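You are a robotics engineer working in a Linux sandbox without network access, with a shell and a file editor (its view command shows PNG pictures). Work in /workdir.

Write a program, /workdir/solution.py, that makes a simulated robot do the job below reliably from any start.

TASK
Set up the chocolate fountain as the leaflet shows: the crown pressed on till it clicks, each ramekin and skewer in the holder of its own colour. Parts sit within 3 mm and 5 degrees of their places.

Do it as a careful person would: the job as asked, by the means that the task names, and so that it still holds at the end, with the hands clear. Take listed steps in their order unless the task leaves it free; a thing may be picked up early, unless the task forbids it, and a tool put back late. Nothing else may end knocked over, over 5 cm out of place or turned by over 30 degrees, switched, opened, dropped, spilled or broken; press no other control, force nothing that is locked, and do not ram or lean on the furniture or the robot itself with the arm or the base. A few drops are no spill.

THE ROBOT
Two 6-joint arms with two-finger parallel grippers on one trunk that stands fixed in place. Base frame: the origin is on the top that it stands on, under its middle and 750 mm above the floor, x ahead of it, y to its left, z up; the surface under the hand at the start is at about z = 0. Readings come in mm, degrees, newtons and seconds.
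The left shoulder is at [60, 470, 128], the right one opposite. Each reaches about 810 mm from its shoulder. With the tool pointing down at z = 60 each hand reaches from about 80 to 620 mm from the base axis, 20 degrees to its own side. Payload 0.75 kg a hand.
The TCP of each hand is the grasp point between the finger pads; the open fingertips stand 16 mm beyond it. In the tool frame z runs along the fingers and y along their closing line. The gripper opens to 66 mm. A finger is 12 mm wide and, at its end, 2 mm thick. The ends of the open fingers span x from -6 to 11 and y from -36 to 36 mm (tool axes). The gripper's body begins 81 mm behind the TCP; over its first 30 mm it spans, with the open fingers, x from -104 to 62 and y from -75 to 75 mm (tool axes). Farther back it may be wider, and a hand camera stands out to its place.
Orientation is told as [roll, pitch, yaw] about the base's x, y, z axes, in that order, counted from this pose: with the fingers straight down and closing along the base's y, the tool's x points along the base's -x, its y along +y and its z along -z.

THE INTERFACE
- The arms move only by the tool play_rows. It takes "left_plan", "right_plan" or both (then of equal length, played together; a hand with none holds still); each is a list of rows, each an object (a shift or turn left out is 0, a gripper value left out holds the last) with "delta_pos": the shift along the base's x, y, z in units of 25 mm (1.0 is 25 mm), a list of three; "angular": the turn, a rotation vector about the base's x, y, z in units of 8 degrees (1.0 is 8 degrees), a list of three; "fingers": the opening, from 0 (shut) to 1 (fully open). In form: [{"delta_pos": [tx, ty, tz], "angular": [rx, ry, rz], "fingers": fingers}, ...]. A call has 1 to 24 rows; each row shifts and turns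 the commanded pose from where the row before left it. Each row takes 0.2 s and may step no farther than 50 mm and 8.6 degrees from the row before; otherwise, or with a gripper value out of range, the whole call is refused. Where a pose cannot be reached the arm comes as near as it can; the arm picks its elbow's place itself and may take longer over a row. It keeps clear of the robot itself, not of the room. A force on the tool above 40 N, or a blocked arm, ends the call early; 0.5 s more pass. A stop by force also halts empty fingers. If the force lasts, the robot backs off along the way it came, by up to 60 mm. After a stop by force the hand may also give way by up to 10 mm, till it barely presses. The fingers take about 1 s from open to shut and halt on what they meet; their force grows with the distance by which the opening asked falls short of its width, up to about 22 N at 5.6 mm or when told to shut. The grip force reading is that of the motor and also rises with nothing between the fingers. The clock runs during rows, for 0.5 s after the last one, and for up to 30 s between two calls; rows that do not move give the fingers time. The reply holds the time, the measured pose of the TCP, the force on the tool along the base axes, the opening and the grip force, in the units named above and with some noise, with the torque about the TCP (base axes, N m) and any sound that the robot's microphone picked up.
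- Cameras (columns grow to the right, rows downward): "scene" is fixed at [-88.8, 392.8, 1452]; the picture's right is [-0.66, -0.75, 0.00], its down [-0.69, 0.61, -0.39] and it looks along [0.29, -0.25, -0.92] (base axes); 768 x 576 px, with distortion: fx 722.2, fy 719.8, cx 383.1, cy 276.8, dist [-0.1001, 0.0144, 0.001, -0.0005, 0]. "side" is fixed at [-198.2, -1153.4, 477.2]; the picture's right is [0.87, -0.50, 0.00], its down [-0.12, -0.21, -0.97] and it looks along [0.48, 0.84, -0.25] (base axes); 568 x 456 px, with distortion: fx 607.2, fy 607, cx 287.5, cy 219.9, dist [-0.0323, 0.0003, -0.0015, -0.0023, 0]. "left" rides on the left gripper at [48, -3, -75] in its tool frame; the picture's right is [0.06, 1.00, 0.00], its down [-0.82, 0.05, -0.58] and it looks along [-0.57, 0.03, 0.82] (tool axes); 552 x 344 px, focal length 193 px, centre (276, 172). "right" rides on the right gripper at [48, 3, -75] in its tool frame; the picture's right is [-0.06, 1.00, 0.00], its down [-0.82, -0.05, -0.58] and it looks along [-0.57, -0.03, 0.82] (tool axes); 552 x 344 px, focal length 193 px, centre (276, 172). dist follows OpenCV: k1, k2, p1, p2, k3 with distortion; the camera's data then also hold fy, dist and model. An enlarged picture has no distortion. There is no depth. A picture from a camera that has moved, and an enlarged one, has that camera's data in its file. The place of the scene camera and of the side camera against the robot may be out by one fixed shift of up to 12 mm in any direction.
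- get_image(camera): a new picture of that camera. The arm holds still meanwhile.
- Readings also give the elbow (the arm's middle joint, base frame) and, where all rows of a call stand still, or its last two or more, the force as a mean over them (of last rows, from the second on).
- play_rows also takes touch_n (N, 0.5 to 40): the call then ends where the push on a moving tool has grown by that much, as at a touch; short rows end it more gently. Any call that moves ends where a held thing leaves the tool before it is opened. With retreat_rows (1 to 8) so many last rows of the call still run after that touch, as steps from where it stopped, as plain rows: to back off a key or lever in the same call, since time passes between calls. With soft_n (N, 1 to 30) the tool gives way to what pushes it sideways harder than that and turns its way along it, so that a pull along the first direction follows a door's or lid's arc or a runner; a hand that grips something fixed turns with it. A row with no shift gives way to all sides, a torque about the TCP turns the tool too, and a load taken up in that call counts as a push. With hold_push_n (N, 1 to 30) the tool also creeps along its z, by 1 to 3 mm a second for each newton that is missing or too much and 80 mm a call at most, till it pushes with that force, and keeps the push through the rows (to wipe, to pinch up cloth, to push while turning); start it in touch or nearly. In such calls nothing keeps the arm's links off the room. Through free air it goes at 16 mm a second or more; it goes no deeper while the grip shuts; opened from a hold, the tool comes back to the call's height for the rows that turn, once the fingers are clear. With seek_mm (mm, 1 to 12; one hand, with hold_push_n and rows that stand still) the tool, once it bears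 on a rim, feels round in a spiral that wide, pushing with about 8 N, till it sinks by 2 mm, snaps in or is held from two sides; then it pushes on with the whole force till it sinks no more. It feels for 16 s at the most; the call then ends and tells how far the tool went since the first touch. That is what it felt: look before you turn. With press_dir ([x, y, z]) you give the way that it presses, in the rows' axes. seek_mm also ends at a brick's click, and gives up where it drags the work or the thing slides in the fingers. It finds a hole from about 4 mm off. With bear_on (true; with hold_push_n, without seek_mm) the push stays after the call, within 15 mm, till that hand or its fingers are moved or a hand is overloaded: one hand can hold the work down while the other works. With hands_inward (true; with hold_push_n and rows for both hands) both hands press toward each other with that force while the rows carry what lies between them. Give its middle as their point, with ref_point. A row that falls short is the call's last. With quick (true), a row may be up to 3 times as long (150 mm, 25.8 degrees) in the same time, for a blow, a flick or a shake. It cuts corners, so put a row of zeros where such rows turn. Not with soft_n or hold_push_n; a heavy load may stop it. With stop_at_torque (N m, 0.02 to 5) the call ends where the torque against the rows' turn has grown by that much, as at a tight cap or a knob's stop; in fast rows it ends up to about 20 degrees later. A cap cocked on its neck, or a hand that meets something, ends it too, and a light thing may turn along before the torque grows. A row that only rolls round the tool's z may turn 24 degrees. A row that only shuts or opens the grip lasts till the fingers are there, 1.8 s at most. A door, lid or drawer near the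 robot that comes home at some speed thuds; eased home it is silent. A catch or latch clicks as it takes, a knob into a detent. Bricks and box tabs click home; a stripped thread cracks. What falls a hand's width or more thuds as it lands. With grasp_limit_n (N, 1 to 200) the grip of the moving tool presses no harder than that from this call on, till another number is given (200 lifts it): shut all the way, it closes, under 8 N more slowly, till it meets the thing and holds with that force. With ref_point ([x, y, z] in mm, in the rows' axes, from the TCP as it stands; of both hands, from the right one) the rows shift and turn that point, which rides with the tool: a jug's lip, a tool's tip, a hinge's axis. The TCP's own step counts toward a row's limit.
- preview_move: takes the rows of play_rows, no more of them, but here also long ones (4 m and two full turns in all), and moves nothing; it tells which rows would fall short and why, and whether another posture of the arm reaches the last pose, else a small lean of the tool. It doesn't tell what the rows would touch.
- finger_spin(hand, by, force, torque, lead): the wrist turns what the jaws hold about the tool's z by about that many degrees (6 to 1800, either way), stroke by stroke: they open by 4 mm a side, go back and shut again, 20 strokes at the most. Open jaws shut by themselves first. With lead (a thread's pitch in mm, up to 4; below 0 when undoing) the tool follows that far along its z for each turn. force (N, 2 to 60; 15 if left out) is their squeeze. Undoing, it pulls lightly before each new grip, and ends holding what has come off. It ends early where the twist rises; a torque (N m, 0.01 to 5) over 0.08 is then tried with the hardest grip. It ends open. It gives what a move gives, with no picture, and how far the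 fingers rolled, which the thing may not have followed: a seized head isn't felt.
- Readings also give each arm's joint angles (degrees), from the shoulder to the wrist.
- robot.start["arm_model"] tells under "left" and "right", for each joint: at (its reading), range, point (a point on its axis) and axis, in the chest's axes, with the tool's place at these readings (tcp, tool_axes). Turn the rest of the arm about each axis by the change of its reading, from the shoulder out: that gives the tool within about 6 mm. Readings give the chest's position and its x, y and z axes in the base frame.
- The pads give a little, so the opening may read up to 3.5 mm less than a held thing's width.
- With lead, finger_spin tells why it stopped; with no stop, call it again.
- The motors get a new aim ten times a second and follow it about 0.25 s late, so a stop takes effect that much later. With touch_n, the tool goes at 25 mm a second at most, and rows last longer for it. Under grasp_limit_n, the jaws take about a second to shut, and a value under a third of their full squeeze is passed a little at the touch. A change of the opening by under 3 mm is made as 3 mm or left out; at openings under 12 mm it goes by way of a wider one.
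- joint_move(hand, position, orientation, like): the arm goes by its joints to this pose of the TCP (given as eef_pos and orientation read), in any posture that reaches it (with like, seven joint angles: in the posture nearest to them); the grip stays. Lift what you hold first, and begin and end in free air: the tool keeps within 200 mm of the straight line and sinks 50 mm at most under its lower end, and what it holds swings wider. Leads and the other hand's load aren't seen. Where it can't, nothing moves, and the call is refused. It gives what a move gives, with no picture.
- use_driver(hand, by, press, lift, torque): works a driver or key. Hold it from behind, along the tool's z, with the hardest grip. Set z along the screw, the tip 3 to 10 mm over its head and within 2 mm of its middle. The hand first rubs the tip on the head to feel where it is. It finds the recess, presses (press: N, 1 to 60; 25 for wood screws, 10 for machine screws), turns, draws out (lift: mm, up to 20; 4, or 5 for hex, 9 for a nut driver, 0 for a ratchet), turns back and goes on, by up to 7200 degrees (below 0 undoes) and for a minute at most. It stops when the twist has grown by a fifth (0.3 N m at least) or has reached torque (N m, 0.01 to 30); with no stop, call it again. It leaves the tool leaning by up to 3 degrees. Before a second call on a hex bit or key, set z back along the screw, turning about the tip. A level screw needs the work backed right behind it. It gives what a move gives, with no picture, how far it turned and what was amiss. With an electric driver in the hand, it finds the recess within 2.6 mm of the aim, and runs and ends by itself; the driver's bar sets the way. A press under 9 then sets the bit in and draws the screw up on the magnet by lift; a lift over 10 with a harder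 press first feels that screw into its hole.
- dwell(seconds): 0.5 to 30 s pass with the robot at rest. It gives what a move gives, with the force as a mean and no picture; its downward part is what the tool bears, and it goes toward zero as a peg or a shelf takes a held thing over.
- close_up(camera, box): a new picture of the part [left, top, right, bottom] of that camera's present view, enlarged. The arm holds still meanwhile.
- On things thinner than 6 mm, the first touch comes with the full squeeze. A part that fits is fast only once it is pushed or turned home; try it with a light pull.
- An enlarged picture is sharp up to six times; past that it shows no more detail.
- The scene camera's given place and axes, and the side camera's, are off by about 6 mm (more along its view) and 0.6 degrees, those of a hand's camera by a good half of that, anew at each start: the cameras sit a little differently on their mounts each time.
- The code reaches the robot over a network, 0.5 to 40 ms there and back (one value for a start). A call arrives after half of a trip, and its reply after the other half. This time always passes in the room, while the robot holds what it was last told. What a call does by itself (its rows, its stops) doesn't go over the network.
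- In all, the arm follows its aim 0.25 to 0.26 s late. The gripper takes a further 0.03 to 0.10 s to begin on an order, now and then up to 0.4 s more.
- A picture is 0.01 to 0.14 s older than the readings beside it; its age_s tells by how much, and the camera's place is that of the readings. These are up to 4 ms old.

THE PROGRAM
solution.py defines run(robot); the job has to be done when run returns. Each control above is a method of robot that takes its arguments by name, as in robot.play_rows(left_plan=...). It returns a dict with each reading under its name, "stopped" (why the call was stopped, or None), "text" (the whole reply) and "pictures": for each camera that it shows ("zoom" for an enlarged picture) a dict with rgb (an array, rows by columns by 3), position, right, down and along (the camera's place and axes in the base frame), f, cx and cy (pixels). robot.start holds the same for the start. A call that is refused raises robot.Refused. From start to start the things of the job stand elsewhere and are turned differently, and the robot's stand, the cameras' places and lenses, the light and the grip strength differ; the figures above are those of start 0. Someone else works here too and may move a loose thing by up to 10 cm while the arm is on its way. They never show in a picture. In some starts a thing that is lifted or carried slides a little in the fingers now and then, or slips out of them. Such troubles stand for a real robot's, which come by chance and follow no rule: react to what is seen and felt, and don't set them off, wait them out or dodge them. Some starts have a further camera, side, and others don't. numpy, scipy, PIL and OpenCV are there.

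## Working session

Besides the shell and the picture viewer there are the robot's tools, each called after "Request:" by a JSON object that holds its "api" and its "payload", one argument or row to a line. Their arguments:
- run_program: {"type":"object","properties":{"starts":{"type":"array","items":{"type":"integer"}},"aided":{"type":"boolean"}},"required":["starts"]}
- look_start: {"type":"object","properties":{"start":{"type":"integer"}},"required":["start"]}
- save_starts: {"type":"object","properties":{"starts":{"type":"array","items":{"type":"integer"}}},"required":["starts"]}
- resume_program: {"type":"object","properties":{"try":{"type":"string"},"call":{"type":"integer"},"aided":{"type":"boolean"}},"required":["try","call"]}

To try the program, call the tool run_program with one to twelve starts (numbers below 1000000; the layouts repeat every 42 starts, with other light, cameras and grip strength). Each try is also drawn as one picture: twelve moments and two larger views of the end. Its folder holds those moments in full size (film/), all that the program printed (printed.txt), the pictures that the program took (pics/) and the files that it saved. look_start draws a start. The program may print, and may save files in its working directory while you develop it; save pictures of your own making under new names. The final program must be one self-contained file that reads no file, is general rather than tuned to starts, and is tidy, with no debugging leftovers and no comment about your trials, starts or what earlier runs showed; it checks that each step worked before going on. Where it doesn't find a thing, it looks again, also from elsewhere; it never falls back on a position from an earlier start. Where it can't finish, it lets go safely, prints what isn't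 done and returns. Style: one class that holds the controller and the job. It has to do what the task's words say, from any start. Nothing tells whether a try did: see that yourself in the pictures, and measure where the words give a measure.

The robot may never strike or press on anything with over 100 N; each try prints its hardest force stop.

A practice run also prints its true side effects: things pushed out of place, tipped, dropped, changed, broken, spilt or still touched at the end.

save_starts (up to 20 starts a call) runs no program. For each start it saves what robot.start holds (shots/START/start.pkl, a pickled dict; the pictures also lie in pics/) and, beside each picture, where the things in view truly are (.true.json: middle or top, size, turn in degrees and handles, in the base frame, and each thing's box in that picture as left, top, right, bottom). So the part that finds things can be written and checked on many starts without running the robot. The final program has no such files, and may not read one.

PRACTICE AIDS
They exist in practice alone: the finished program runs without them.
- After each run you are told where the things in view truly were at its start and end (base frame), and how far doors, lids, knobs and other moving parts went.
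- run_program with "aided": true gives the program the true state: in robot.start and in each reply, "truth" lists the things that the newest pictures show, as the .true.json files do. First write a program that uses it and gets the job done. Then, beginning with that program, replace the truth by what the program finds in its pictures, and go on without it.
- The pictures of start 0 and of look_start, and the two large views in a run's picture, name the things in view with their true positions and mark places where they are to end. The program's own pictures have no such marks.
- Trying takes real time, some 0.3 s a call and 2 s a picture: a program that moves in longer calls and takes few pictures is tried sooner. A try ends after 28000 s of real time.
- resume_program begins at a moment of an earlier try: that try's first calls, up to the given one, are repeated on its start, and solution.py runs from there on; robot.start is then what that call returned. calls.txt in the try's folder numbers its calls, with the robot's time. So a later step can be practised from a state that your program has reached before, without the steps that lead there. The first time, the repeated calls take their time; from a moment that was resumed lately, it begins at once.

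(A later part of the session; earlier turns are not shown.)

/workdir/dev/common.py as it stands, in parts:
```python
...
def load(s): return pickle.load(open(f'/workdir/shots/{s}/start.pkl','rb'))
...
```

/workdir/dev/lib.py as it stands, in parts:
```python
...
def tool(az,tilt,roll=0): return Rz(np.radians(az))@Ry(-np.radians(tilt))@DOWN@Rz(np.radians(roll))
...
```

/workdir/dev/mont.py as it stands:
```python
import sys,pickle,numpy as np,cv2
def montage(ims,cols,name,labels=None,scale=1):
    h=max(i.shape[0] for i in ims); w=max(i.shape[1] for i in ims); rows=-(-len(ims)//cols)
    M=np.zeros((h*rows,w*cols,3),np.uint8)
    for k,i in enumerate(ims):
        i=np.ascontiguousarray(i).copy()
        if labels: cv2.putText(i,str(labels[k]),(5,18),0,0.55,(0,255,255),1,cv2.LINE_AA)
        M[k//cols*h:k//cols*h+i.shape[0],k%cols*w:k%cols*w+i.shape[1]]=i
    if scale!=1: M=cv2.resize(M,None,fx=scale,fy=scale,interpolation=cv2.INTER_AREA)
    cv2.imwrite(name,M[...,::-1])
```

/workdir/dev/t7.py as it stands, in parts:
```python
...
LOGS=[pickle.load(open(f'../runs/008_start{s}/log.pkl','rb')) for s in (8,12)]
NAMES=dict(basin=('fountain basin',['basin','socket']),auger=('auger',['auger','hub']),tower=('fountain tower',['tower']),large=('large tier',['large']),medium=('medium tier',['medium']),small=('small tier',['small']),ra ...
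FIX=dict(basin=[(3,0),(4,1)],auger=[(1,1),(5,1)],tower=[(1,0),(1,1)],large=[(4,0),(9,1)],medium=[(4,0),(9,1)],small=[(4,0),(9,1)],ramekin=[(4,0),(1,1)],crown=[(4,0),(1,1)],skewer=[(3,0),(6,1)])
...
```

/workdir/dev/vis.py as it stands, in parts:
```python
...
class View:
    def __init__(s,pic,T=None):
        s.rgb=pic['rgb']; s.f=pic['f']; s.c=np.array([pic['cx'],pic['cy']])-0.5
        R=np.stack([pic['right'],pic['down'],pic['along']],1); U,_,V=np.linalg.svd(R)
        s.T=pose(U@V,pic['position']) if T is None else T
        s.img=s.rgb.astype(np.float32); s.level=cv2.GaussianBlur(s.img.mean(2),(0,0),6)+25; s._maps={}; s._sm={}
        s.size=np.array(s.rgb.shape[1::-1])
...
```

View /workdir/dev/a.png

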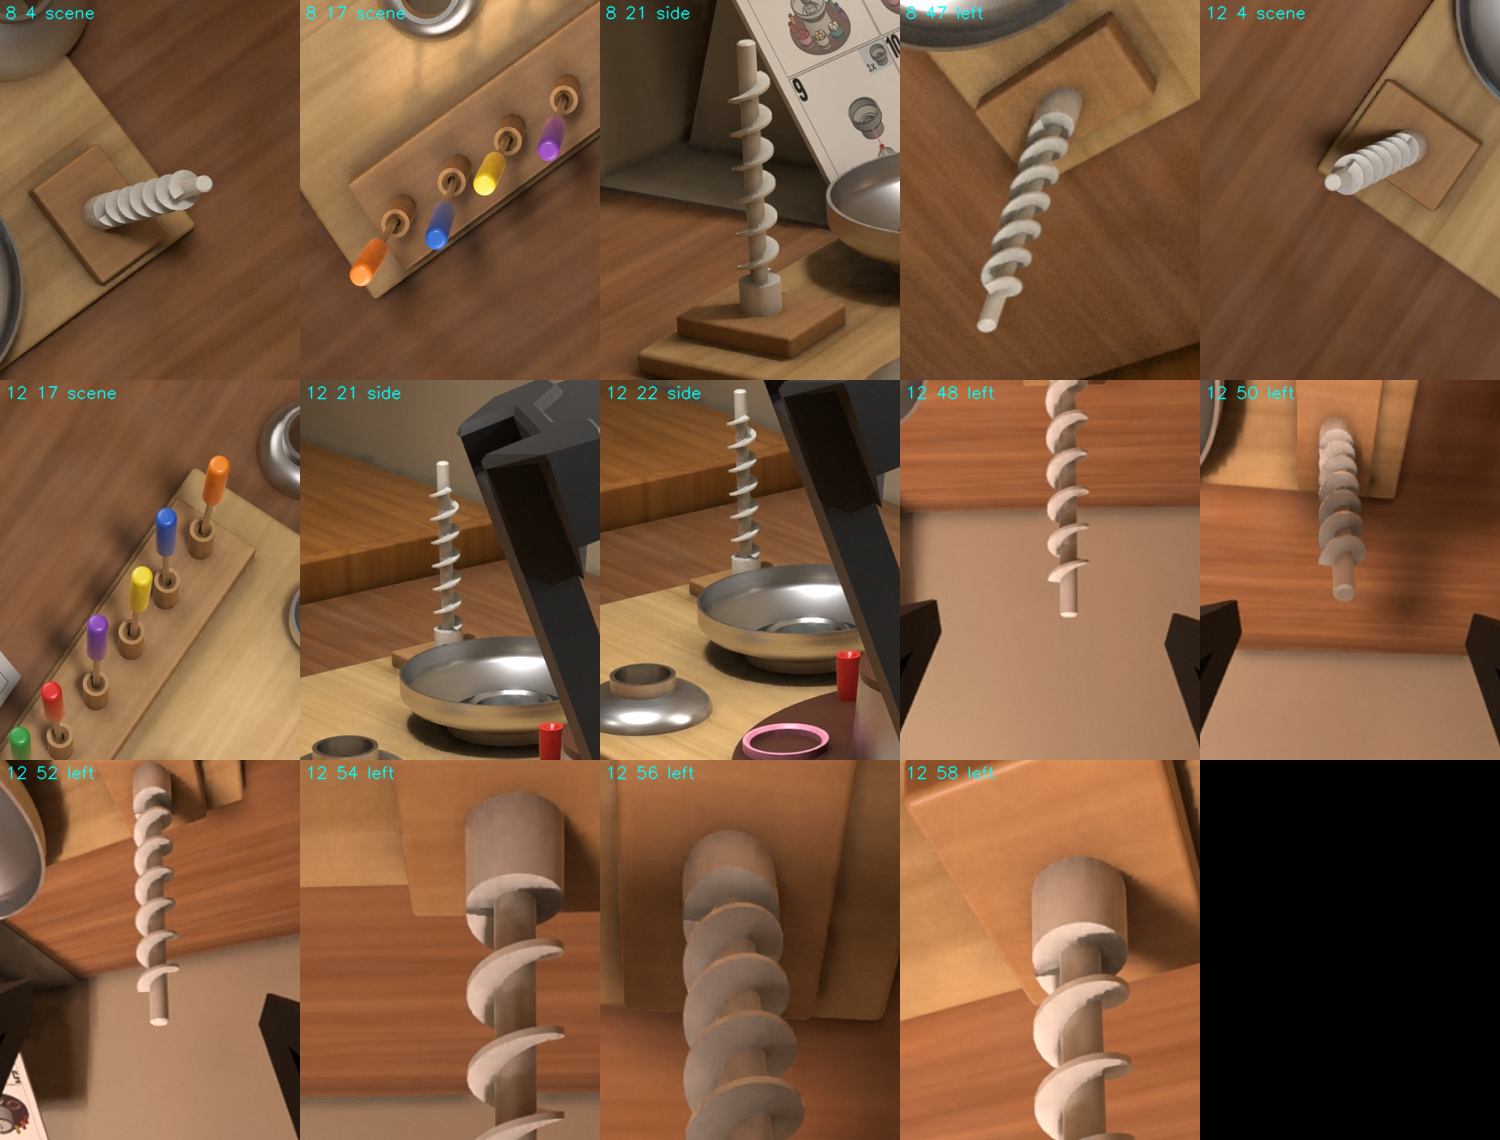

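```bash
mkdir -p /workdir/dev/src; cd /workdir/dev/src; cat > a_geometry.py <<'E'
"""Sets up the chocolate fountain: ramekins, basin, auger, tower, tiers, crown, skewers.

Every part is a turned solid of known profile.  Its pose is found by fitting that profile's
edges to a picture: roughly with the scene camera, finely with the camera of the hand that
is about to take or place it.  Lengths are in mm, angles in radians unless said otherwise,
and a pose is a 4 x 4 matrix in the base frame whose z is the axis of the part or tool.
"""
import itertools
import math
from functools import lru_cache
from types import SimpleNamespace as Record

import cv2
import numpy as np
from scipy.optimize import least_squares, linear_sum_assignment
from scipy.spatial.transform import Rotation

DEG = math.pi / 180
UP = np.array([0.0, 0.0, 1.0])


# ---------------------------------------------------------------- rigid motions

def pose(rotation=np.eye(3), position=(0, 0, 0)):
    rotation, position = np.asarray(rotation), np.asarray(position)
    out = np.zeros(np.broadcast_shapes(rotation.shape[:-2], position.shape[:-1]) + (4, 4))
    out[..., :3, :3], out[..., :3, 3], out[..., 3, 3] = rotation, position, 1
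    return out


def turn(axis, angle):
    """Rotation about x, y or z (axis 0, 1 or 2), for one angle or an array of them."""
    i, j = (axis + 1) % 3, (axis + 2) % 3
    out = np.zeros(np.shape(angle) + (3, 3))
    out[..., axis, axis] = 1
    out[..., i, i] = out[..., j, j] = np.cos(angle)
    out[..., j, i] = np.sin(angle)
    out[..., i, j] = -out[..., j, i]
    return out


def from_vector(vector):
    return Rotation.from_rotvec(vector).as_matrix()


def to_vector(rotation):
    return Rotation.from_matrix(rotation).as_rotvec()


def inverse(frame):
    return np.linalg.inv(frame)


def apply(frame, points):
    points = np.asarray(points, float)
    if points.ndim == 1:
        return frame[..., :3, :3] @ points + frame[..., :3, 3]
    return points @ np.swapaxes(frame[..., :3, :3], -1, -2) + frame[..., None, :3, 3]


def shifted(frame, offset):
    return pose(frame[..., :3, :3], frame[..., :3, 3] + offset)


def twist(motion, centre):
    """The motion given as a shift and a rotation vector about centre."""
    rotation = from_vector(motion[3:6])
    return pose(rotation, centre - rotation @ centre + motion[:3])


def norm(vectors):
    return np.linalg.norm(vectors, axis=-1)


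def angle_between(a, b):
    return math.atan2(norm(np.cross(a, b)), a @ b)


def with_axis(frame, axis):
    """The frame, turned about its origin by the shortest way till its z lies along axis."""
    across = np.cross(frame[:3, 2], axis)
    rotation = from_vector(across / max(norm(across), 1e-9) * angle_between(frame[:3, 2], axis))
    return pose(rotation @ frame[:3, :3], frame[:3, 3])


def polar(radius, degrees, z=0.0):
    return np.array([radius * math.cos(degrees * DEG), radius * math.sin(degrees * DEG), z])


def circle(radius, z, count, phase=0.0):
    angle = (np.arange(count) + phase) * 2 * np.pi / count
    return np.stack([radius * np.cos(angle), radius * np.sin(angle), np.full(count, z)], 1)


# ---------------------------------------------------------------- the arms

SHOULDERS = {"left": (60.0, 470.0, 128.0), "right": (60.0, -470.0, 128.0)}
JOINT_SIGNS = {"left": (-1, 1, 1, -1, 1, -1), "right": (1, 1, 1, 1, 1, 1)}
JOINT_AXES = (2, 1, 1, 2, 1, 2)
LINKS = np.array([[0, 0, 0], [59.55, 0, 300], [0, 0, 200], [0, 0, 100], [0, 0, 104.7], [0, 0, 95.05]])
LOWEST = np.radians([-175, -104, 2, -175, -105, -175])
HIGHEST = np.radians([175, 70, 178, 175, 126, 175])
ELBOW_STRAIGHT = math.atan2(LINKS[1, 0], LINKS[1, 2])
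FRICTION_LAG = np.radians([0.15, 0.66, 0.33, 0.08, 0.10, 0.05])
LEAST_STEP = np.radians([0.04, 0.15, 0.10, 0.05, 0.05, 0.10])
TYPICAL_SAG = np.radians([0, -0.15, -0.6, 0, 0.2, 0])
DOWNWARD = np.diag([-1.0, 1.0, -1.0])
FULL_OPENING = 66.0
# Cross-sections of a finger in the tool frame: z, least x, greatest x, thickness.
FINGER = np.array([(16, -3, 9.5, 2.5), (0, -7, 11.5, 6), (-25, -16, 18, 14), (-50, -27, 27, 24),
                   (-75, -27, 27, 28)])
# Spheres (x, y, z, radius) that cover the gripper's rail, its motor and both camera housings.
GRIPPER = np.array([(x, y, -97, 19) for x in (-9, 13) for y in (-59, -35, -12, 12, 35, 59)]
                   + [(0, 0, -130, 36), (0, 0, -165, 36), (-46, 0, -128, 22), (49, 0, -84, 17)]
                   + [(x, y, z, 21) for x, z in ((-86, -116), (-70, -110)) for y in (-9, 9)])


def chain(shoulder, joints):
    """The tool's pose and the places of shoulder, elbow, forearm and wrist."""
    rotation, place = np.eye(3), np.asarray(shoulder)
    places = []
    for i, (axis, link) in enumerate(zip(JOINT_AXES, LINKS)):
        rotation = rotation @ turn(axis, joints[..., i])
        place = place + rotation @ link
        places.append(place)
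    return pose(rotation, place), places[:4]


def solve(shoulder, tool, near=np.zeros(6)):
    """Joint angles for a tool pose, with the wrist posture nearest to near; NaN out of reach."""
    wrist = tool[..., :3, 3] - (LINKS[4, 2] + LINKS[5, 2]) * tool[..., :3, 2] - shoulder
    upper, fore = norm(LINKS[1]), LINKS[2, 2] + LINKS[3, 2]
    with np.errstate(invalid="ignore"):
        bend = np.arccos((norm(wrist) ** 2 - upper ** 2 - fore ** 2) / (2 * upper * fore))
    waist = np.arctan2(wrist[..., 1], wrist[..., 0])
    lean = (np.arctan2(norm(wrist[..., :2]), wrist[..., 2])
            - np.arctan2(fore * np.sin(bend), upper + fore * np.cos(bend)))
    rest = np.swapaxes(turn(2, waist) @ turn(1, lean + bend), -1, -2) @ tool[..., :3, :3]
    first, second = (np.stack([waist, lean - ELBOW_STRAIGHT, bend + ELBOW_STRAIGHT,
                               np.arctan2(sign * rest[..., 1, 2], sign * rest[..., 0, 2]),
                               sign * np.arccos(np.clip(rest[..., 2, 2], -1, 1)),
                               np.arctan2(sign * rest[..., 2, 1], -sign * rest[..., 2, 0])], -1)
                     for sign in (1, -1))
    nearer = abs(first - near)[..., 3] <= abs(second - near)[..., 3]
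    return np.where(nearer[..., None], first, second)


@lru_cache(None)
def finger_spheres(opening):
    spheres = []
    for z in (14.7, 9, 2, -6, -15, -25, -37, -50, -66):
        low, high, thick = (np.interp(-z, -FINGER[:, 0], FINGER[:, k]) for k in (1, 2, 3))
        radius = thick / 2
        spheres += [(x, side * (opening / 2 + radius), z, radius) for side in (-1, 1)
                    for x in np.linspace(low + radius, high - radius, 3)]
    return np.array(spheres)


# ---------------------------------------------------------------- the parts

# Profiles: radius, height, how well that circle shows, how well the next wall's outline shows.
PROFILES = {
    "plate": [(0, 0, 0, 0), (137.2, 0, 1, 1), (137.2, 11, .5, 0), (136, 12, 0, 0), (62.8, 12, .5, .7),
              (57, 66.3, .7, .7), (57, 72, 1, 0), (48.3, 72, 1, 0), (45.5, 69, 0, 0), (45.5, 66, .7, 0),
              (2.9, 66, 0, 1), (2.9, 82, 0, 0), (1.8, 84, 0, 0), (0, 84, 0, 0)],
    "ring": [(27, 12, .5, .5), (27, 18, 1, 0), (25.5, 18, .3, 0), (22.5, 15.5, .5, 0), (22.5, 12, 1, 0)],
    "tube": [(7.8, 12, 1, 1), (7.8, 42, 1, 0), (5.4, 42, .7, 0), (2.4, 39, 1, 0), (2.4, 12, 0, 0)],
    "socket": [(0, 0, 0, 0), (7.8, 0, .7, .7), (7.8, 26, 1, 0), (5.4, 26, 1, 0), (2.4, 23, 0, 0),
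               (2.4, 1, 0, 0), (0, 1, 0, 0)],
    "stand": [(0, -12, 0, 0), (42, -12, 0, 0), (42, 0, 0, 0), (0, 0, 0, 0)],
    "ramekin": [(0, 0, 0, 0), (22, 0, .7, .7), (22, 7.6, 0, .5), (27, 12.6, .7, .7), (27, 35, 1, 0),
                (24.8, 35, 1, 0), (24.8, 28, 0, 0), (19, 28, 0, 0), (16, 42, 0, 0), (0, 43, 0, 0)],
    "basin": [(4.4, 0, 0, 0), (44.5, 0, .5, .5), (44.5, 11, 0, .5), (76, 25, .5, .5), (76, 40, 1, 0),
              (74, 40, 1, 0), (74, 26.5, .5, 0), (42, 10, .7, 0), (42, 3.7, .7, 0), (29, 3.7, .7, .5),
              (29, 16, 1, 0), (27.1, 16, 1, 0), (24.6, 13.4, 1, 0), (24.6, 3.7, 1, 0), (4.4, 3.7, 1, 0),
              (4.4, 0, 0, 0)],
    "auger": [(0, 0, 0, 0), (10.3, 0, .7, .7), (10.3, 18.5, .7, 0), (9.5, 19, 0, 0), (9.5, 123, 0, 0),
              (4.4, 124, 0, 0), (4.4, 127, 0, 1), (4.4, 142, 1, 0), (0, 142, 0, 0)],
    "tower": [(12, 0, 0, 0), (24, 0, .5, .5), (24, 53, 1, 0), (23, 54, .7, 0), (21, 54, .7, .5),
              (21, 81, 1, 0), (20, 82, .7, 0), (18, 82, .7, .5), (18, 106, 1, 0), (17, 107, .7, 0),
              (15, 107, .7, .5), (15, 129, 1, 0), (14, 130, .7, 0), (12, 130, 1, 0), (12, 0, 0, 0)],
    "large tier": [(21.4, 16, 0, 0), (40, 14, 0, 0), (50, 8, 0, 0), (55, 0, 0, 0), (57, 0, .8, .8),
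                   (55.6, 5.3, 0, .8), (50.9, 11.2, 0, .8), (40.9, 16.7, 0, .8), (24.6, 19, .8, .8),
                   (24.6, 29, 1, 0), (21.4, 29, 1, 0), (21.4, 16, .8, 0)],
    "medium tier": [(18.4, 13, 0, 0), (32, 11, 0, 0), (39, 6.5, 0, 0), (43, 0, 0, 0), (45, 0, .8, .8),
                    (43.8, 4.6, 0, .8), (40.1, 9.7, 0, .8), (33.5, 13.9, 0, .8), (21.6, 16, .8, .8),
                    (21.6, 26, 1, 0), (18.4, 26, 1, 0), (18.4, 13, .8, 0)],
    "small tier": [(15.4, 11, 0, 0), (25, 9, 0, 0), (29, 5.5, 0, 0), (32, 0, 0, 0), (34, 0, .8, .8),
                   (33.5, 3.4, 0, .8), (31.1, 8, 0, .8), (26.6, 12.1, 0, .8), (18.6, 14, .8, .8),
                   (18.6, 24, 1, 0), (15.4, 24, 1, 0), (15.4, 11, .8, 0)],
    "crown": [(15, 9.3, 0, 0), (15, 0, 1, 0), (18.1, 0, .8, .7), (18.1, 11.4, .7, .7), (25, 16.8, .7, .7),
              (25, 26.7, 1, 0), (22.4, 26.7, 1, 0), (22.4, 18.4, .7, 0), (15.4, 12.3, .7, 0),
              (11.2, 12.3, 1, 0), (11.2, 9.3, .7, 0), (15, 9.3, 0, 0)],
    "skewer": [(0, 0, 0, 1), (1.9, 3.2, 0, 1), (1.9, 78.8, 0, 1), (6, 81.3, .7, 1), (6, 126, 0, 1),
               (5.2, 127.6, 0, 1), (3.5, 128, 0, 0), (0, 128, 0, 0)],
}
FLIGHT = Record(radius=10.5, low=19.0, high=125.0, pitch=17.0, thickness=2.0)
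RINGS = [polar(105, degrees) for degrees in (136, 180, 224)]
TUBES = [polar(120, degrees) for degrees in (86, 65, 44, -44, -65, -86)]
SOCKETS = [np.array([0, 39 * (2.5 - k), 0]) for k in range(6)]


def solid(name, at=(0, 0, 0)):
    profile = np.array(PROFILES[name], float)
    middle = np.array([0, 0, (profile[:, 1].min() + profile[:, 1].max()) / 2])
    radius = np.hypot(profile[:, 0], profile[:, 1] - middle[2]).max()
    return Record(name=name, profile=profile, at=np.array(at, float), middle=middle, radius=radius)


SHAPES = {name: [solid(name)] for name in PROFILES}
SHAPES["base"] = [solid("plate")] + [solid("ring", at) for at in RINGS] + [solid("tube", at) for at in TUBES]
SHAPES["rack"] = [solid(name, at) for at in SOCKETS for name in ("socket", "stand")]
SHAPES["full rack"] = [solid(name, at) for at in SOCKETS for name in ("socket", "skewer")]


@lru_cache(None)
def distance_field(name):
    """Distance from the solid over radius and height: half-millimetre cells from z = -60 on."""
    cells = np.rint((np.array(PROFILES[name])[:, :2] + (0, 60)) * 2).astype(np.int32)
    free = np.ones(cells.max(0)[::-1] + 120, np.uint8)
    cv2.fillPoly(free, [cells], 0)
    return cv2.distanceTransform(free, cv2.DIST_L2, cv2.DIST_MASK_PRECISE) / 2


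def distance_from(shape, frame, points):
    """Distance of each point from the shape, or 60 where it is farther off."""
    out = np.full(len(points), 60.0)
    for item in shape:
        offset = points - apply(frame, item.at + item.middle)
        near = np.flatnonzero(np.einsum("ij,ij->i", offset, offset) < (item.radius + 50) ** 2)
        local = offset[near] @ frame[:3, :3] + item.middle
        field = distance_field(item.name)
        row = np.clip(local[:, 2] * 2 + 120.5, 0, field.shape[0] - 1).astype(int)
        column = np.minimum(norm(local[:, :2]) * 2 + 0.5, field.shape[1] - 1).astype(int)
        out[near] = np.minimum(out[near], field[row, column])
    return out


@lru_cache(None)
def surface_points(name):
    profile = np.array(PROFILES[name], float)[:, :2]
    along = np.r_[0, np.cumsum(norm(np.diff(profile, axis=0)))]
    stations = np.unique(np.r_[along[np.array(PROFILES[name])[:, 3] > 0], np.arange(0, along[-1], 18)])
    rings = [(np.interp(s, along, profile[:, 0]), np.interp(s, along, profile[:, 1])) for s in stations]
    return np.concatenate([circle(r, z, int(np.clip(r / 2.5, 4, 16))) for r, z in rings])


E
cat > b_vision.py <<'E'
# ---------------------------------------------------------------- fitting shapes to pictures

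def solid_edges(item, eye, gap):
    """Points on a solid's creases and outline as seen from eye, their directions and weights."""
    eye, profile = eye - item.at, item.profile
    away, bearing = max(norm(eye[:2]), 1e-6), math.atan2(eye[1], eye[0])
    found = [(np.zeros((0, 3)), np.zeros((0, 3)), 0)]
    for i, (r, z, crease, wall) in enumerate(profile):
        rounded = 0 < i < len(profile) - 1 and wall and profile[i - 1, 3]
        if r and (crease or rounded):
            points = circle(r, z, int(np.clip(2 * np.pi * r / gap, 10, 150)), 0.37 * i)
            if not crease:
                outward = points[:, :2] @ eye[:2] / r - r
                before, after = (dz * outward - dr * (eye[2] - z)
                                 for dr, dz in np.diff(profile[i - 1:i + 2, :2], axis=0))
                points = points[before * after < 0]
            found.append((points, points[:, [1, 0, 2]] * (-1, 1, 0), crease or wall))
        if wall:
            dr, dz = profile[i + 1, :2] - (r, z)
            cosine = (r - dr / dz * (z - eye[2])) / away
            count = max(1, round(math.hypot(dr, dz) / gap))
            along = (np.arange(count)[:, None] + 0.5) / count
            for side in (-1, 1) if abs(cosine) < 1 else ():
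                degrees = (bearing + side * math.acos(cosine)) / DEG
                direction = polar(dr, degrees, dz)
                found.append((polar(r, degrees, z) + along * direction, np.tile(direction, (count, 1)), wall))
    if item.name == "auger":
        angle = np.arange(0, (FLIGHT.high - FLIGHT.low) / FLIGHT.pitch * 2 * np.pi, gap / FLIGHT.radius)
        x, y, rise = FLIGHT.radius * np.cos(angle), FLIGHT.radius * np.sin(angle), FLIGHT.pitch / (2 * np.pi)
        for drop, weight in ((0, 1), (FLIGHT.thickness, 0.5)):
            found.append((np.c_[x, y, FLIGHT.low + rise * angle - drop], np.c_[-y, x, 0 * x + rise], weight))
    points, directions, weights = zip(*found)
    return (np.concatenate(points) + item.at, np.concatenate(directions),
            np.repeat(weights, [len(p) for p in points]))


def hidden(bodies, eye, points):
    """Which of the points the bodies, each a shape and its pose, hide from eye."""
    out = np.zeros(len(points), bool)
    length = norm(eye - points)
    rays = (eye - points) / length[:, None]
    for shape, frame in bodies:
        for item in shape:
            offset = points - apply(frame, item.at + item.middle)
            nearest = np.clip(-(offset * rays).sum(1), 0, length)
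            near = np.flatnonzero(~out & (norm(offset + nearest[:, None] * rays) < item.radius))
            if not len(near):
                continue
            start, ray = offset[near] @ frame[:3, :3] + item.middle, rays[near] @ frame[:3, :3]
            r, z = item.profile[:-1, :2].T
            dr, dz = np.diff(item.profile[:, :2], axis=0).T
            dz = np.where(abs(dz) < 1e-2, 1e-2, dz)
            u, v = r + dr / dz * (start[:, 2:] - z), dr / dz * ray[:, 2:]
            a = (ray[:, :2] ** 2).sum(1)[:, None] - v * v + 1e-12
            b = (start[:, :2] * ray[:, :2]).sum(1)[:, None] - u * v
            square = b * b - a * ((start[:, :2] ** 2).sum(1)[:, None] - u * u)
            for sign in (-1, 1):
                reach = (sign * np.sqrt(abs(square)) - b) / a
                share = (start[:, 2:] + reach * ray[:, 2:] - z) / dz
                out[near] |= ((square > 1e-6) & (reach > 1) & (reach < length[near, None])
                              & (share >= 0) & (share <= 1)).any(1)
    return out


def camera_pose(picture):
    left, _, right = np.linalg.svd(np.stack([picture[k] for k in ("right", "down", "along")], 1))
    return pose(left @ right, picture["position"])


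def make_view(picture, frame, lens=1.0):
    """A picture without distortion, with its camera's pose and its edges' strength and direction."""
    image = picture["rgb"].astype(np.float32)
    level = cv2.GaussianBlur(image.mean(2), (0, 0), 6) + 25
    mean = image.mean(2, keepdims=True)
    vivid = cv2.GaussianBlur(2 * image - mean, (0, 0), 1.2)
    gx, gy = cv2.Sobel(vivid, cv2.CV_32F, 1, 0) / 8, cv2.Sobel(vivid, cv2.CV_32F, 0, 1) / 8
    xx, xy, yy = (cv2.GaussianBlur(np.einsum("ijk,ijk->ij", a, b) / 3, (0, 0), 0.8)
                  for a, b in ((gx, gx), (gx, gy), (gy, gy)))
    strength, angle = np.sqrt(np.hypot(xx - yy, 2 * xy)) / level, np.arctan2(2 * xy, xx - yy) / 2
    y, x = np.indices(strength.shape, np.float32)
    crest = np.all([strength >= cv2.remap(strength, x + side * np.cos(angle), y + side * np.sin(angle),
                                          cv2.INTER_LINEAR) for side in (-1, 1)], 0)
    noise = max(4 * float(np.median(strength)), 0.008)
    return Record(frame=frame, focal=picture["f"] * lens, size=np.array(image.shape[1::-1]), rgb=picture["rgb"],
                  centre=np.array([picture["cx"], picture["cy"]]) - 0.5, level=level, noise=noise,
                  smooth=cv2.GaussianBlur(2 * image - mean, (0, 0), 0.8), angle=angle, maps={},
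                  ridge=crest * strength ** 2 / (strength ** 2 + noise ** 2), mask=np.zeros(level.shape, np.uint8))


def pixels(view, points):
    """Where points given in the camera's frame show."""
    return points[..., :2] * (view.focal / np.maximum(points[..., 2:], 1)) + view.centre.astype(points.dtype)


def edge_maps(view, spread):
    """For twelve directions: whether such an edge lies within spread pixels, less the clutter."""
    if spread not in view.maps:
        kernel = cv2.getStructuringElement(cv2.MORPH_ELLIPSE, (2 * spread + 1,) * 2)
        maps = np.zeros((12,) + view.ridge.shape, np.int8)
        rows, columns = np.nonzero(view.ridge)
        for k in range(12):
            off = abs((view.angle[rows, columns] - k * np.pi / 12 + np.pi / 2) % np.pi - np.pi / 2)
            edges = np.zeros(view.ridge.shape, np.uint8)
            edges[rows, columns] = 100 * view.ridge[rows, columns] * np.clip(1.6 - off / 0.2, 0, 1)
            near = cv2.GaussianBlur(cv2.dilate(edges, kernel), (0, 0), 0.7 * spread)
            maps[k] = near - np.float32(0.6) * cv2.blur(near, (25 + 3 * spread,) * 2)
        view.maps[spread] = maps
    return view.maps[spread]


def visible_edges(view, bodies, others=(), gap=7, most=600):
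    """Points of the bodies' visible edges about gap pixels apart, in the camera's frame."""
    eye, found = view.frame[:3, 3], []
    for shape, frame in bodies:
        local = apply(inverse(frame), eye)
        for item in shape:
            points, directions, weights = solid_edges(
                item, local, gap * norm(local - item.at - item.middle) / view.focal)
            found.append((apply(frame, points), directions @ frame[:3, :3].T, weights))
    world, directions, weights = (np.concatenate(x) for x in zip(*found))
    points = (world - eye) @ view.frame[:3, :3]
    where = pixels(view, points)
    keep = np.flatnonzero((points[:, 2] > 15) & (where > 3).all(1) & (where < view.size - 4).all(1))
    keep = keep[view.mask[where[keep, 1].astype(int), where[keep, 0].astype(int)] == 0]
    keep = keep[~hidden(list(bodies) + list(others), eye, world[keep])]
    if len(keep) > most:
        keep = keep[np.linspace(0, len(keep) - 1, most).astype(int)]
    normals = np.cross(points[keep], directions[keep] @ view.frame[:3, :3])
    return Record(points=points[keep], normals=normals / (norm(normals[:, :2])[:, None] + 1e-9),
                  weights=weights[keep], world=world[keep])


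def sensitivity(view, edges, centre):
    """Pixels by which each edge moves across itself per shift, turn about centre and focal change."""
    across = edges.normals * (view.focal / edges.points[:, 2:])
    world = across @ view.frame[:3, :3].T
    return np.c_[world, np.cross(edges.world - centre, world), (across * edges.points)[:, :2].sum(1)]


def edge_support(view, edges, points, spread):
    """How well each set of moved edge points lies on edges of the picture."""
    direction = np.rint(np.arctan2(edges.normals[:, 1], edges.normals[:, 0]) * 12 / np.pi).astype(np.int32) % 12
    where = (pixels(view, points) + 0.5).astype(np.int32)
    x, y = where[..., 0], where[..., 1]
    width, height = (int(n) for n in view.size)
    found = edge_maps(view, spread).take((direction * height + y) * width + x, mode="clip")
    found *= (x >= 0) & (x < width) & (y >= 0) & (y < height)
    return found @ (edges.weights / edges.weights.sum() / 100).astype(np.float32)


def peaks(places, scores, count, apart):
    """Indices of the best scores whose places lie apart."""
    scores, chosen = scores.copy(), []
    while len(chosen) < count and scores.max() > -np.inf:
        chosen.append(scores.argmax())
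        scores[norm(places - places[chosen[-1]]) < apart] = -np.inf
    return chosen


def coarse_motions(view, edges, centre, doubt):
    """The few motions within the doubt that best lay the edges on those of the picture."""
    rng = np.random.default_rng(0)
    root = np.linalg.cholesky(doubt)
    moves = sensitivity(view, edges, centre)[:, :6] @ root
    power, axes = np.linalg.eigh(moves.T @ moves / len(moves))
    width, root = np.sqrt(np.maximum(power, 1e-9)), root @ axes
    spreads = [s for s in (12, 6, 3, 2) if s <= max(3, width.max() / 1.5)]
    to_camera, arms = inverse(view.frame), (edges.world - centre).astype(np.float32)

    def rate(guesses, spread):
        motions = guesses @ root.T
        rotations = np.swapaxes(to_camera[:3, :3] @ from_vector(motions[:, 3:]), 1, 2).astype(np.float32)
        points = arms @ rotations + apply(to_camera, centre + motions[:, :3]).astype(np.float32)[:, None]
        return edge_support(view, edges, points, spread) - 0.004 * (guesses ** 2).sum(1)

    count = int(np.clip(30 * np.prod(np.maximum(2 * width / spreads[0], 1)), 500, 8000))
    guesses = rng.normal(size=(count, 6)) * np.where(width > spreads[0], 1.1, 0.5)
    guesses[0] = 0
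    guesses = guesses[peaks(guesses * width, rate(guesses, spreads[0]), 20, spreads[0])]
    for spread in spreads:
        for shrink in (1, 0.7, 0.5):
            steps = rng.normal(size=(len(guesses), 36, 6)) * np.minimum(spread * shrink / width, 0.5)
            steps[:, 0] = 0
            scores = rate((guesses[:, None] + steps).reshape(-1, 6), spread).reshape(len(guesses), -1)
            guesses = guesses + steps[np.arange(len(guesses)), scores.argmax(1)]
        guesses = guesses[peaks(guesses * width, scores.max(1), max(4, len(guesses) // 2), spread / 2)]
    return guesses[:3] @ root.T


def crossings(view, edges, reach):
    """Offsets and strengths of the five strongest picture edges across each edge point."""
    where, across = pixels(view, edges.points), edges.normals[:, :2]
    offsets = np.arange(-reach - 1, reach + 1.01, 0.5)
    colours = 0
    for aside in (-2, 0, 2):
        line = (where + aside * across[:, ::-1] * (-1, 1))[:, None] + offsets[:, None] * across[:, None]
        colours = colours + cv2.remap(view.smooth, line.astype(np.float32), None, cv2.INTER_LINEAR,
                                      borderMode=cv2.BORDER_REPLICATE) / 3
    slope = np.sqrt(((colours[:, 2:] - colours[:, :-2]) ** 2).mean(2))
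    slope /= view.level[where[:, 1].astype(int), where[:, 0].astype(int), None]
    before, here, after = slope[:, :-2], slope[:, 1:-1], slope[:, 2:]
    crest = (here > before) & (here >= after)
    offsets = offsets[2:-2] + 0.25 * crest * (before - after) / np.minimum(before - 2 * here + after, -1e-9)
    strengths = crest * here ** 2 / (here ** 2 + view.noise ** 2)
    best = np.argsort(-strengths, 1)[:, :5]
    return np.take_along_axis(offsets, best, 1), np.take_along_axis(strengths, best, 1)


def refine(view, bodies, others, centre, prior, motion):
    """Robust least squares on the edges' offsets, from a motion that is nearly right."""
    motion = np.r_[motion, 0.0]
    for widths in ((3, 2), (1.2, 0.8)):
        move = twist(motion, centre)
        edges = visible_edges(view, [(shape, move @ frame) for shape, frame in bodies], others)
        if len(edges.points) < 12:
            return Record(move=np.eye(4), motion=motion, score=0.0, merit=0.0, edges=edges)
        moves = sensitivity(view, edges, centre + motion[:3])
        offsets, strengths = crossings(view, edges, int(2.5 * widths[0] + 2))
        offsets, step = offsets - moves[:, 6:] * motion[6], np.zeros(7)
        for width in np.repeat(widths, 4):
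            likely = strengths * np.exp(-0.5 * ((offsets - (moves @ step)[:, None]) / width) ** 2)
            total = likely.sum(1) + 1e-9
            weights = 0.3 * edges.weights * total / (total + 0.25) / width ** 2
            knowledge = moves.T @ (moves * weights[:, None]) + prior
            step = np.linalg.solve(knowledge, moves.T @ (weights * (likely * offsets).sum(1) / total) - prior @ motion)
        motion = np.r_[motion[:3] + step[:3], to_vector(from_vector(step[3:6]) @ from_vector(motion[3:6])),
                       motion[6] + step[6]]
    hits = (strengths * np.exp(-0.5 * (offsets - (moves @ step)[:, None]) ** 2)).max(1)
    score = float(hits @ edges.weights / edges.weights.sum())
    return Record(move=twist(motion, centre), motion=motion, score=score, doubt=inverse(knowledge),
                  merit=score - 0.003 * motion @ prior @ motion, edges=edges)


def locate(view, bodies, centre, doubt, others=(), lens_doubt=1e-5):
    """The rigid move that lays the bodies on the picture; score is the share of edges found."""
    prior = np.diag(np.r_[np.zeros(6), lens_doubt ** -2])
    prior[:6, :6] = inverse(doubt)
    edges = visible_edges(view, bodies, others, gap=9, most=200)
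    starts = coarse_motions(view, edges, centre, doubt) if len(edges.points) >= 10 else [np.zeros(6)]
    return max((refine(view, bodies, others, centre, prior, start) for start in starts), key=lambda fit: fit.merit)


def doubt_of(frame, shift, tilt, spin=0.1):
    """Covariance of a pose: shift in mm along the base's axes, tilt and spin of its axis in degrees."""
    doubt = np.diag(np.r_[np.ones(3) * shift, np.zeros(3)] ** 2)
    doubt[3:, 3:] = frame[:3, :3] @ np.diag(np.radians([tilt, tilt, spin]) ** 2) @ frame[:3, :3].T
    return doubt


def scan(view, shape, frames, half, step):
    """Slides the shape in each of the poses over a square; gives the best scores and poses."""
    ticks = np.arange(-half, half + step / 2, step)
    grid = np.array([(x, y, 0) for x in ticks for y in ticks], float)
    slides, found = (grid @ view.frame[:3, :3]).astype(np.float32), []
    for frame in frames:
        edges = visible_edges(view, [(shape, frame)], gap=6, most=80 if len(shape) == 1 else 200)
        if len(edges.points) >= 12:
            spread = max(2, round(0.55 * step * view.focal / edges.points[:, 2].mean()))
            scores = edge_support(view, edges, edges.points.astype(np.float32) + slides[:, None], spread)
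            found += [(scores[k], shifted(frame, grid[k])) for k in peaks(grid, scores, 3, 30)]
    return found


def colour_at(view, points, bodies):
    """Median chromaticity of those points that are in sight."""
    where = pixels(view, apply(inverse(view.frame), points))
    seen = (where > 0).all(1) & (where < view.size - 1).all(1)
    clear = seen & ~hidden(bodies, view.frame[:3, 3], points)
    x, y = np.rint(where[clear if clear.any() else seen]).astype(int).T
    rgb = view.rgb[y, x] + 1.0
    return np.median(rgb / rgb.sum(1, keepdims=True), 0) if len(rgb) else np.full(3, 1 / 3)


E
cd ..; cat src/a_geometry.py src/b_vision.py > job.py
cat > dbg.py <<'E'
import job as J, cv2, numpy as np
from mont import montage
np.set_printoptions(precision=2, suppress=True, linewidth=170)
def overlay(v,bodies,others=(),size=380,pad=25,ghost=None):
    e=J.visible_edges(v,bodies,others,gap=5,most=500)
    if not len(e.points): return cv2.resize(v.rgb,(size,size))
    u=J.pixels(v,e.points); c=(u.min(0)+u.max(0))/2; h=(u.max(0)-u.min(0)).max()/2+pad; s=size/2/h
    A=np.array([[s,0,size/2-s*c[0]],[0,s,size/2-s*c[1]]]); rgb=v.rgb.copy(); m=cv2.morphologyEx(v.mask,cv2.MORPH_GRADIENT,np.ones((2,2)))>0; rgb[m]=(0,90,255)
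    im=cv2.warpAffine(rgb,A,(size,size),flags=cv2.INTER_CUBIC)
    for p in u*s+A[:,2]: cv2.circle(im,tuple(np.rint(p*16).astype(int).tolist()),11,(0,255,0),-1,cv2.LINE_AA,4)
    return im
E
cat > t13.py <<'E'
from dbg import *; import pickle,time
from job import *
V=[]
for st,idx in ((8,(4,21,47)),(12,(4,21,48,50,52,54,58))):
    L=pickle.load(open(f'../runs/008_start{st}/log.pkl','rb')); t=[t for t in L[0]['truth'] if t['name']=='auger'][0]
    for i in idx: V.append((make_view(L[i]['pic'],camera_pose(L[i]['pic'])),pose(position=t['centre'][:2]+[24]),L[i]['cam']))
S=SHAPES['auger']; R=[]; t0=time.time()
for v,T,cam in V:
    fits=[]
    for k in range(6):
        F=T@pose(turn(2,k*np.pi/3)); f=locate(v,[(S,F)],apply(F,[0,0,70]),doubt_of(F,[8,8,5],2.5 if cam=='left' else .5,25)); fits.append((f.score,f.move@F))
    sc,F=max(fits,key=lambda x:x[0]); R.append(F); print(cam,np.round([f[0] for f in fits],2),np.degrees(np.arctan2(F[1,0],F[0,0])).round())
print((time.time()-t0)/60)
def total():
    out=[]
    for (v,T,cam),F in zip(V,R):
        f=locate(v,[(S,F)],apply(F,[0,0,70]),doubt_of(F,1,.5,15)); out.append((f.score,f.move@F))
    return out
for name,vals in (('pitch',(16.4,16.7,17,17.3,17.6,18)),('radius',(10.2,10.5,10.8)),('thickness',(1.2,1.6,2,2.5)),('high',(121,124,127))):
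    res=[]
    for x in vals: setattr(FLIGHT,name,x); res.append(total())
    m=[np.mean([o[0] for o in r]) for r in res]; k=int(np.argmax(m)); setattr(FLIGHT,name,vals[k]); R=[o[1] for o in res[k]]; print(name,vals,np.round(m,3).tolist())
montage([overlay(v,[(S,F)],size=320) for (v,_,_),F in zip(V,R)],5,'a.png')
E
python t13.py
```

```text
scene [0.67 0.68 0.72 0.74 0.73 0.71] -168.0
side [0.46 0.44 0.48 0.58 0.53 0.52] -161.0
left [0.61 0.61 0.6  0.67 0.7  0.63] -131.0
scene [0.72 0.72 0.75 0.77 0.76 0.74] -168.0
side [0.5  0.51 0.52 0.55 0.58 0.54] -124.0
left [0.61 0.66 0.67 0.7  0.72 0.66] -134.0
left [0.6  0.62 0.65 0.68 0.7  0.64] -131.0
left [0.57 0.6  0.62 0.68 0.66 0.62] -160.0
left [0.56 0.54 0.52 0.52 0.61 0.64] -54.0
left [0.54 0.5  0.51 0.55 0.63 0.61] -122.0
0.04189490079879761
pitch (16.4, 16.7, 17, 17.3, 17.6, 18) [0.567, 0.615, 0.666, 0.69, 0.673, 0.609]
radius (10.2, 10.5, 10.8) [0.678, 0.695, 0.657]
thickness (1.2, 1.6, 2, 2.5) [0.744, 0.74, 0.701, 0.672]
high (121, 124, 127) [0.75, 0.747, 0.735]
```

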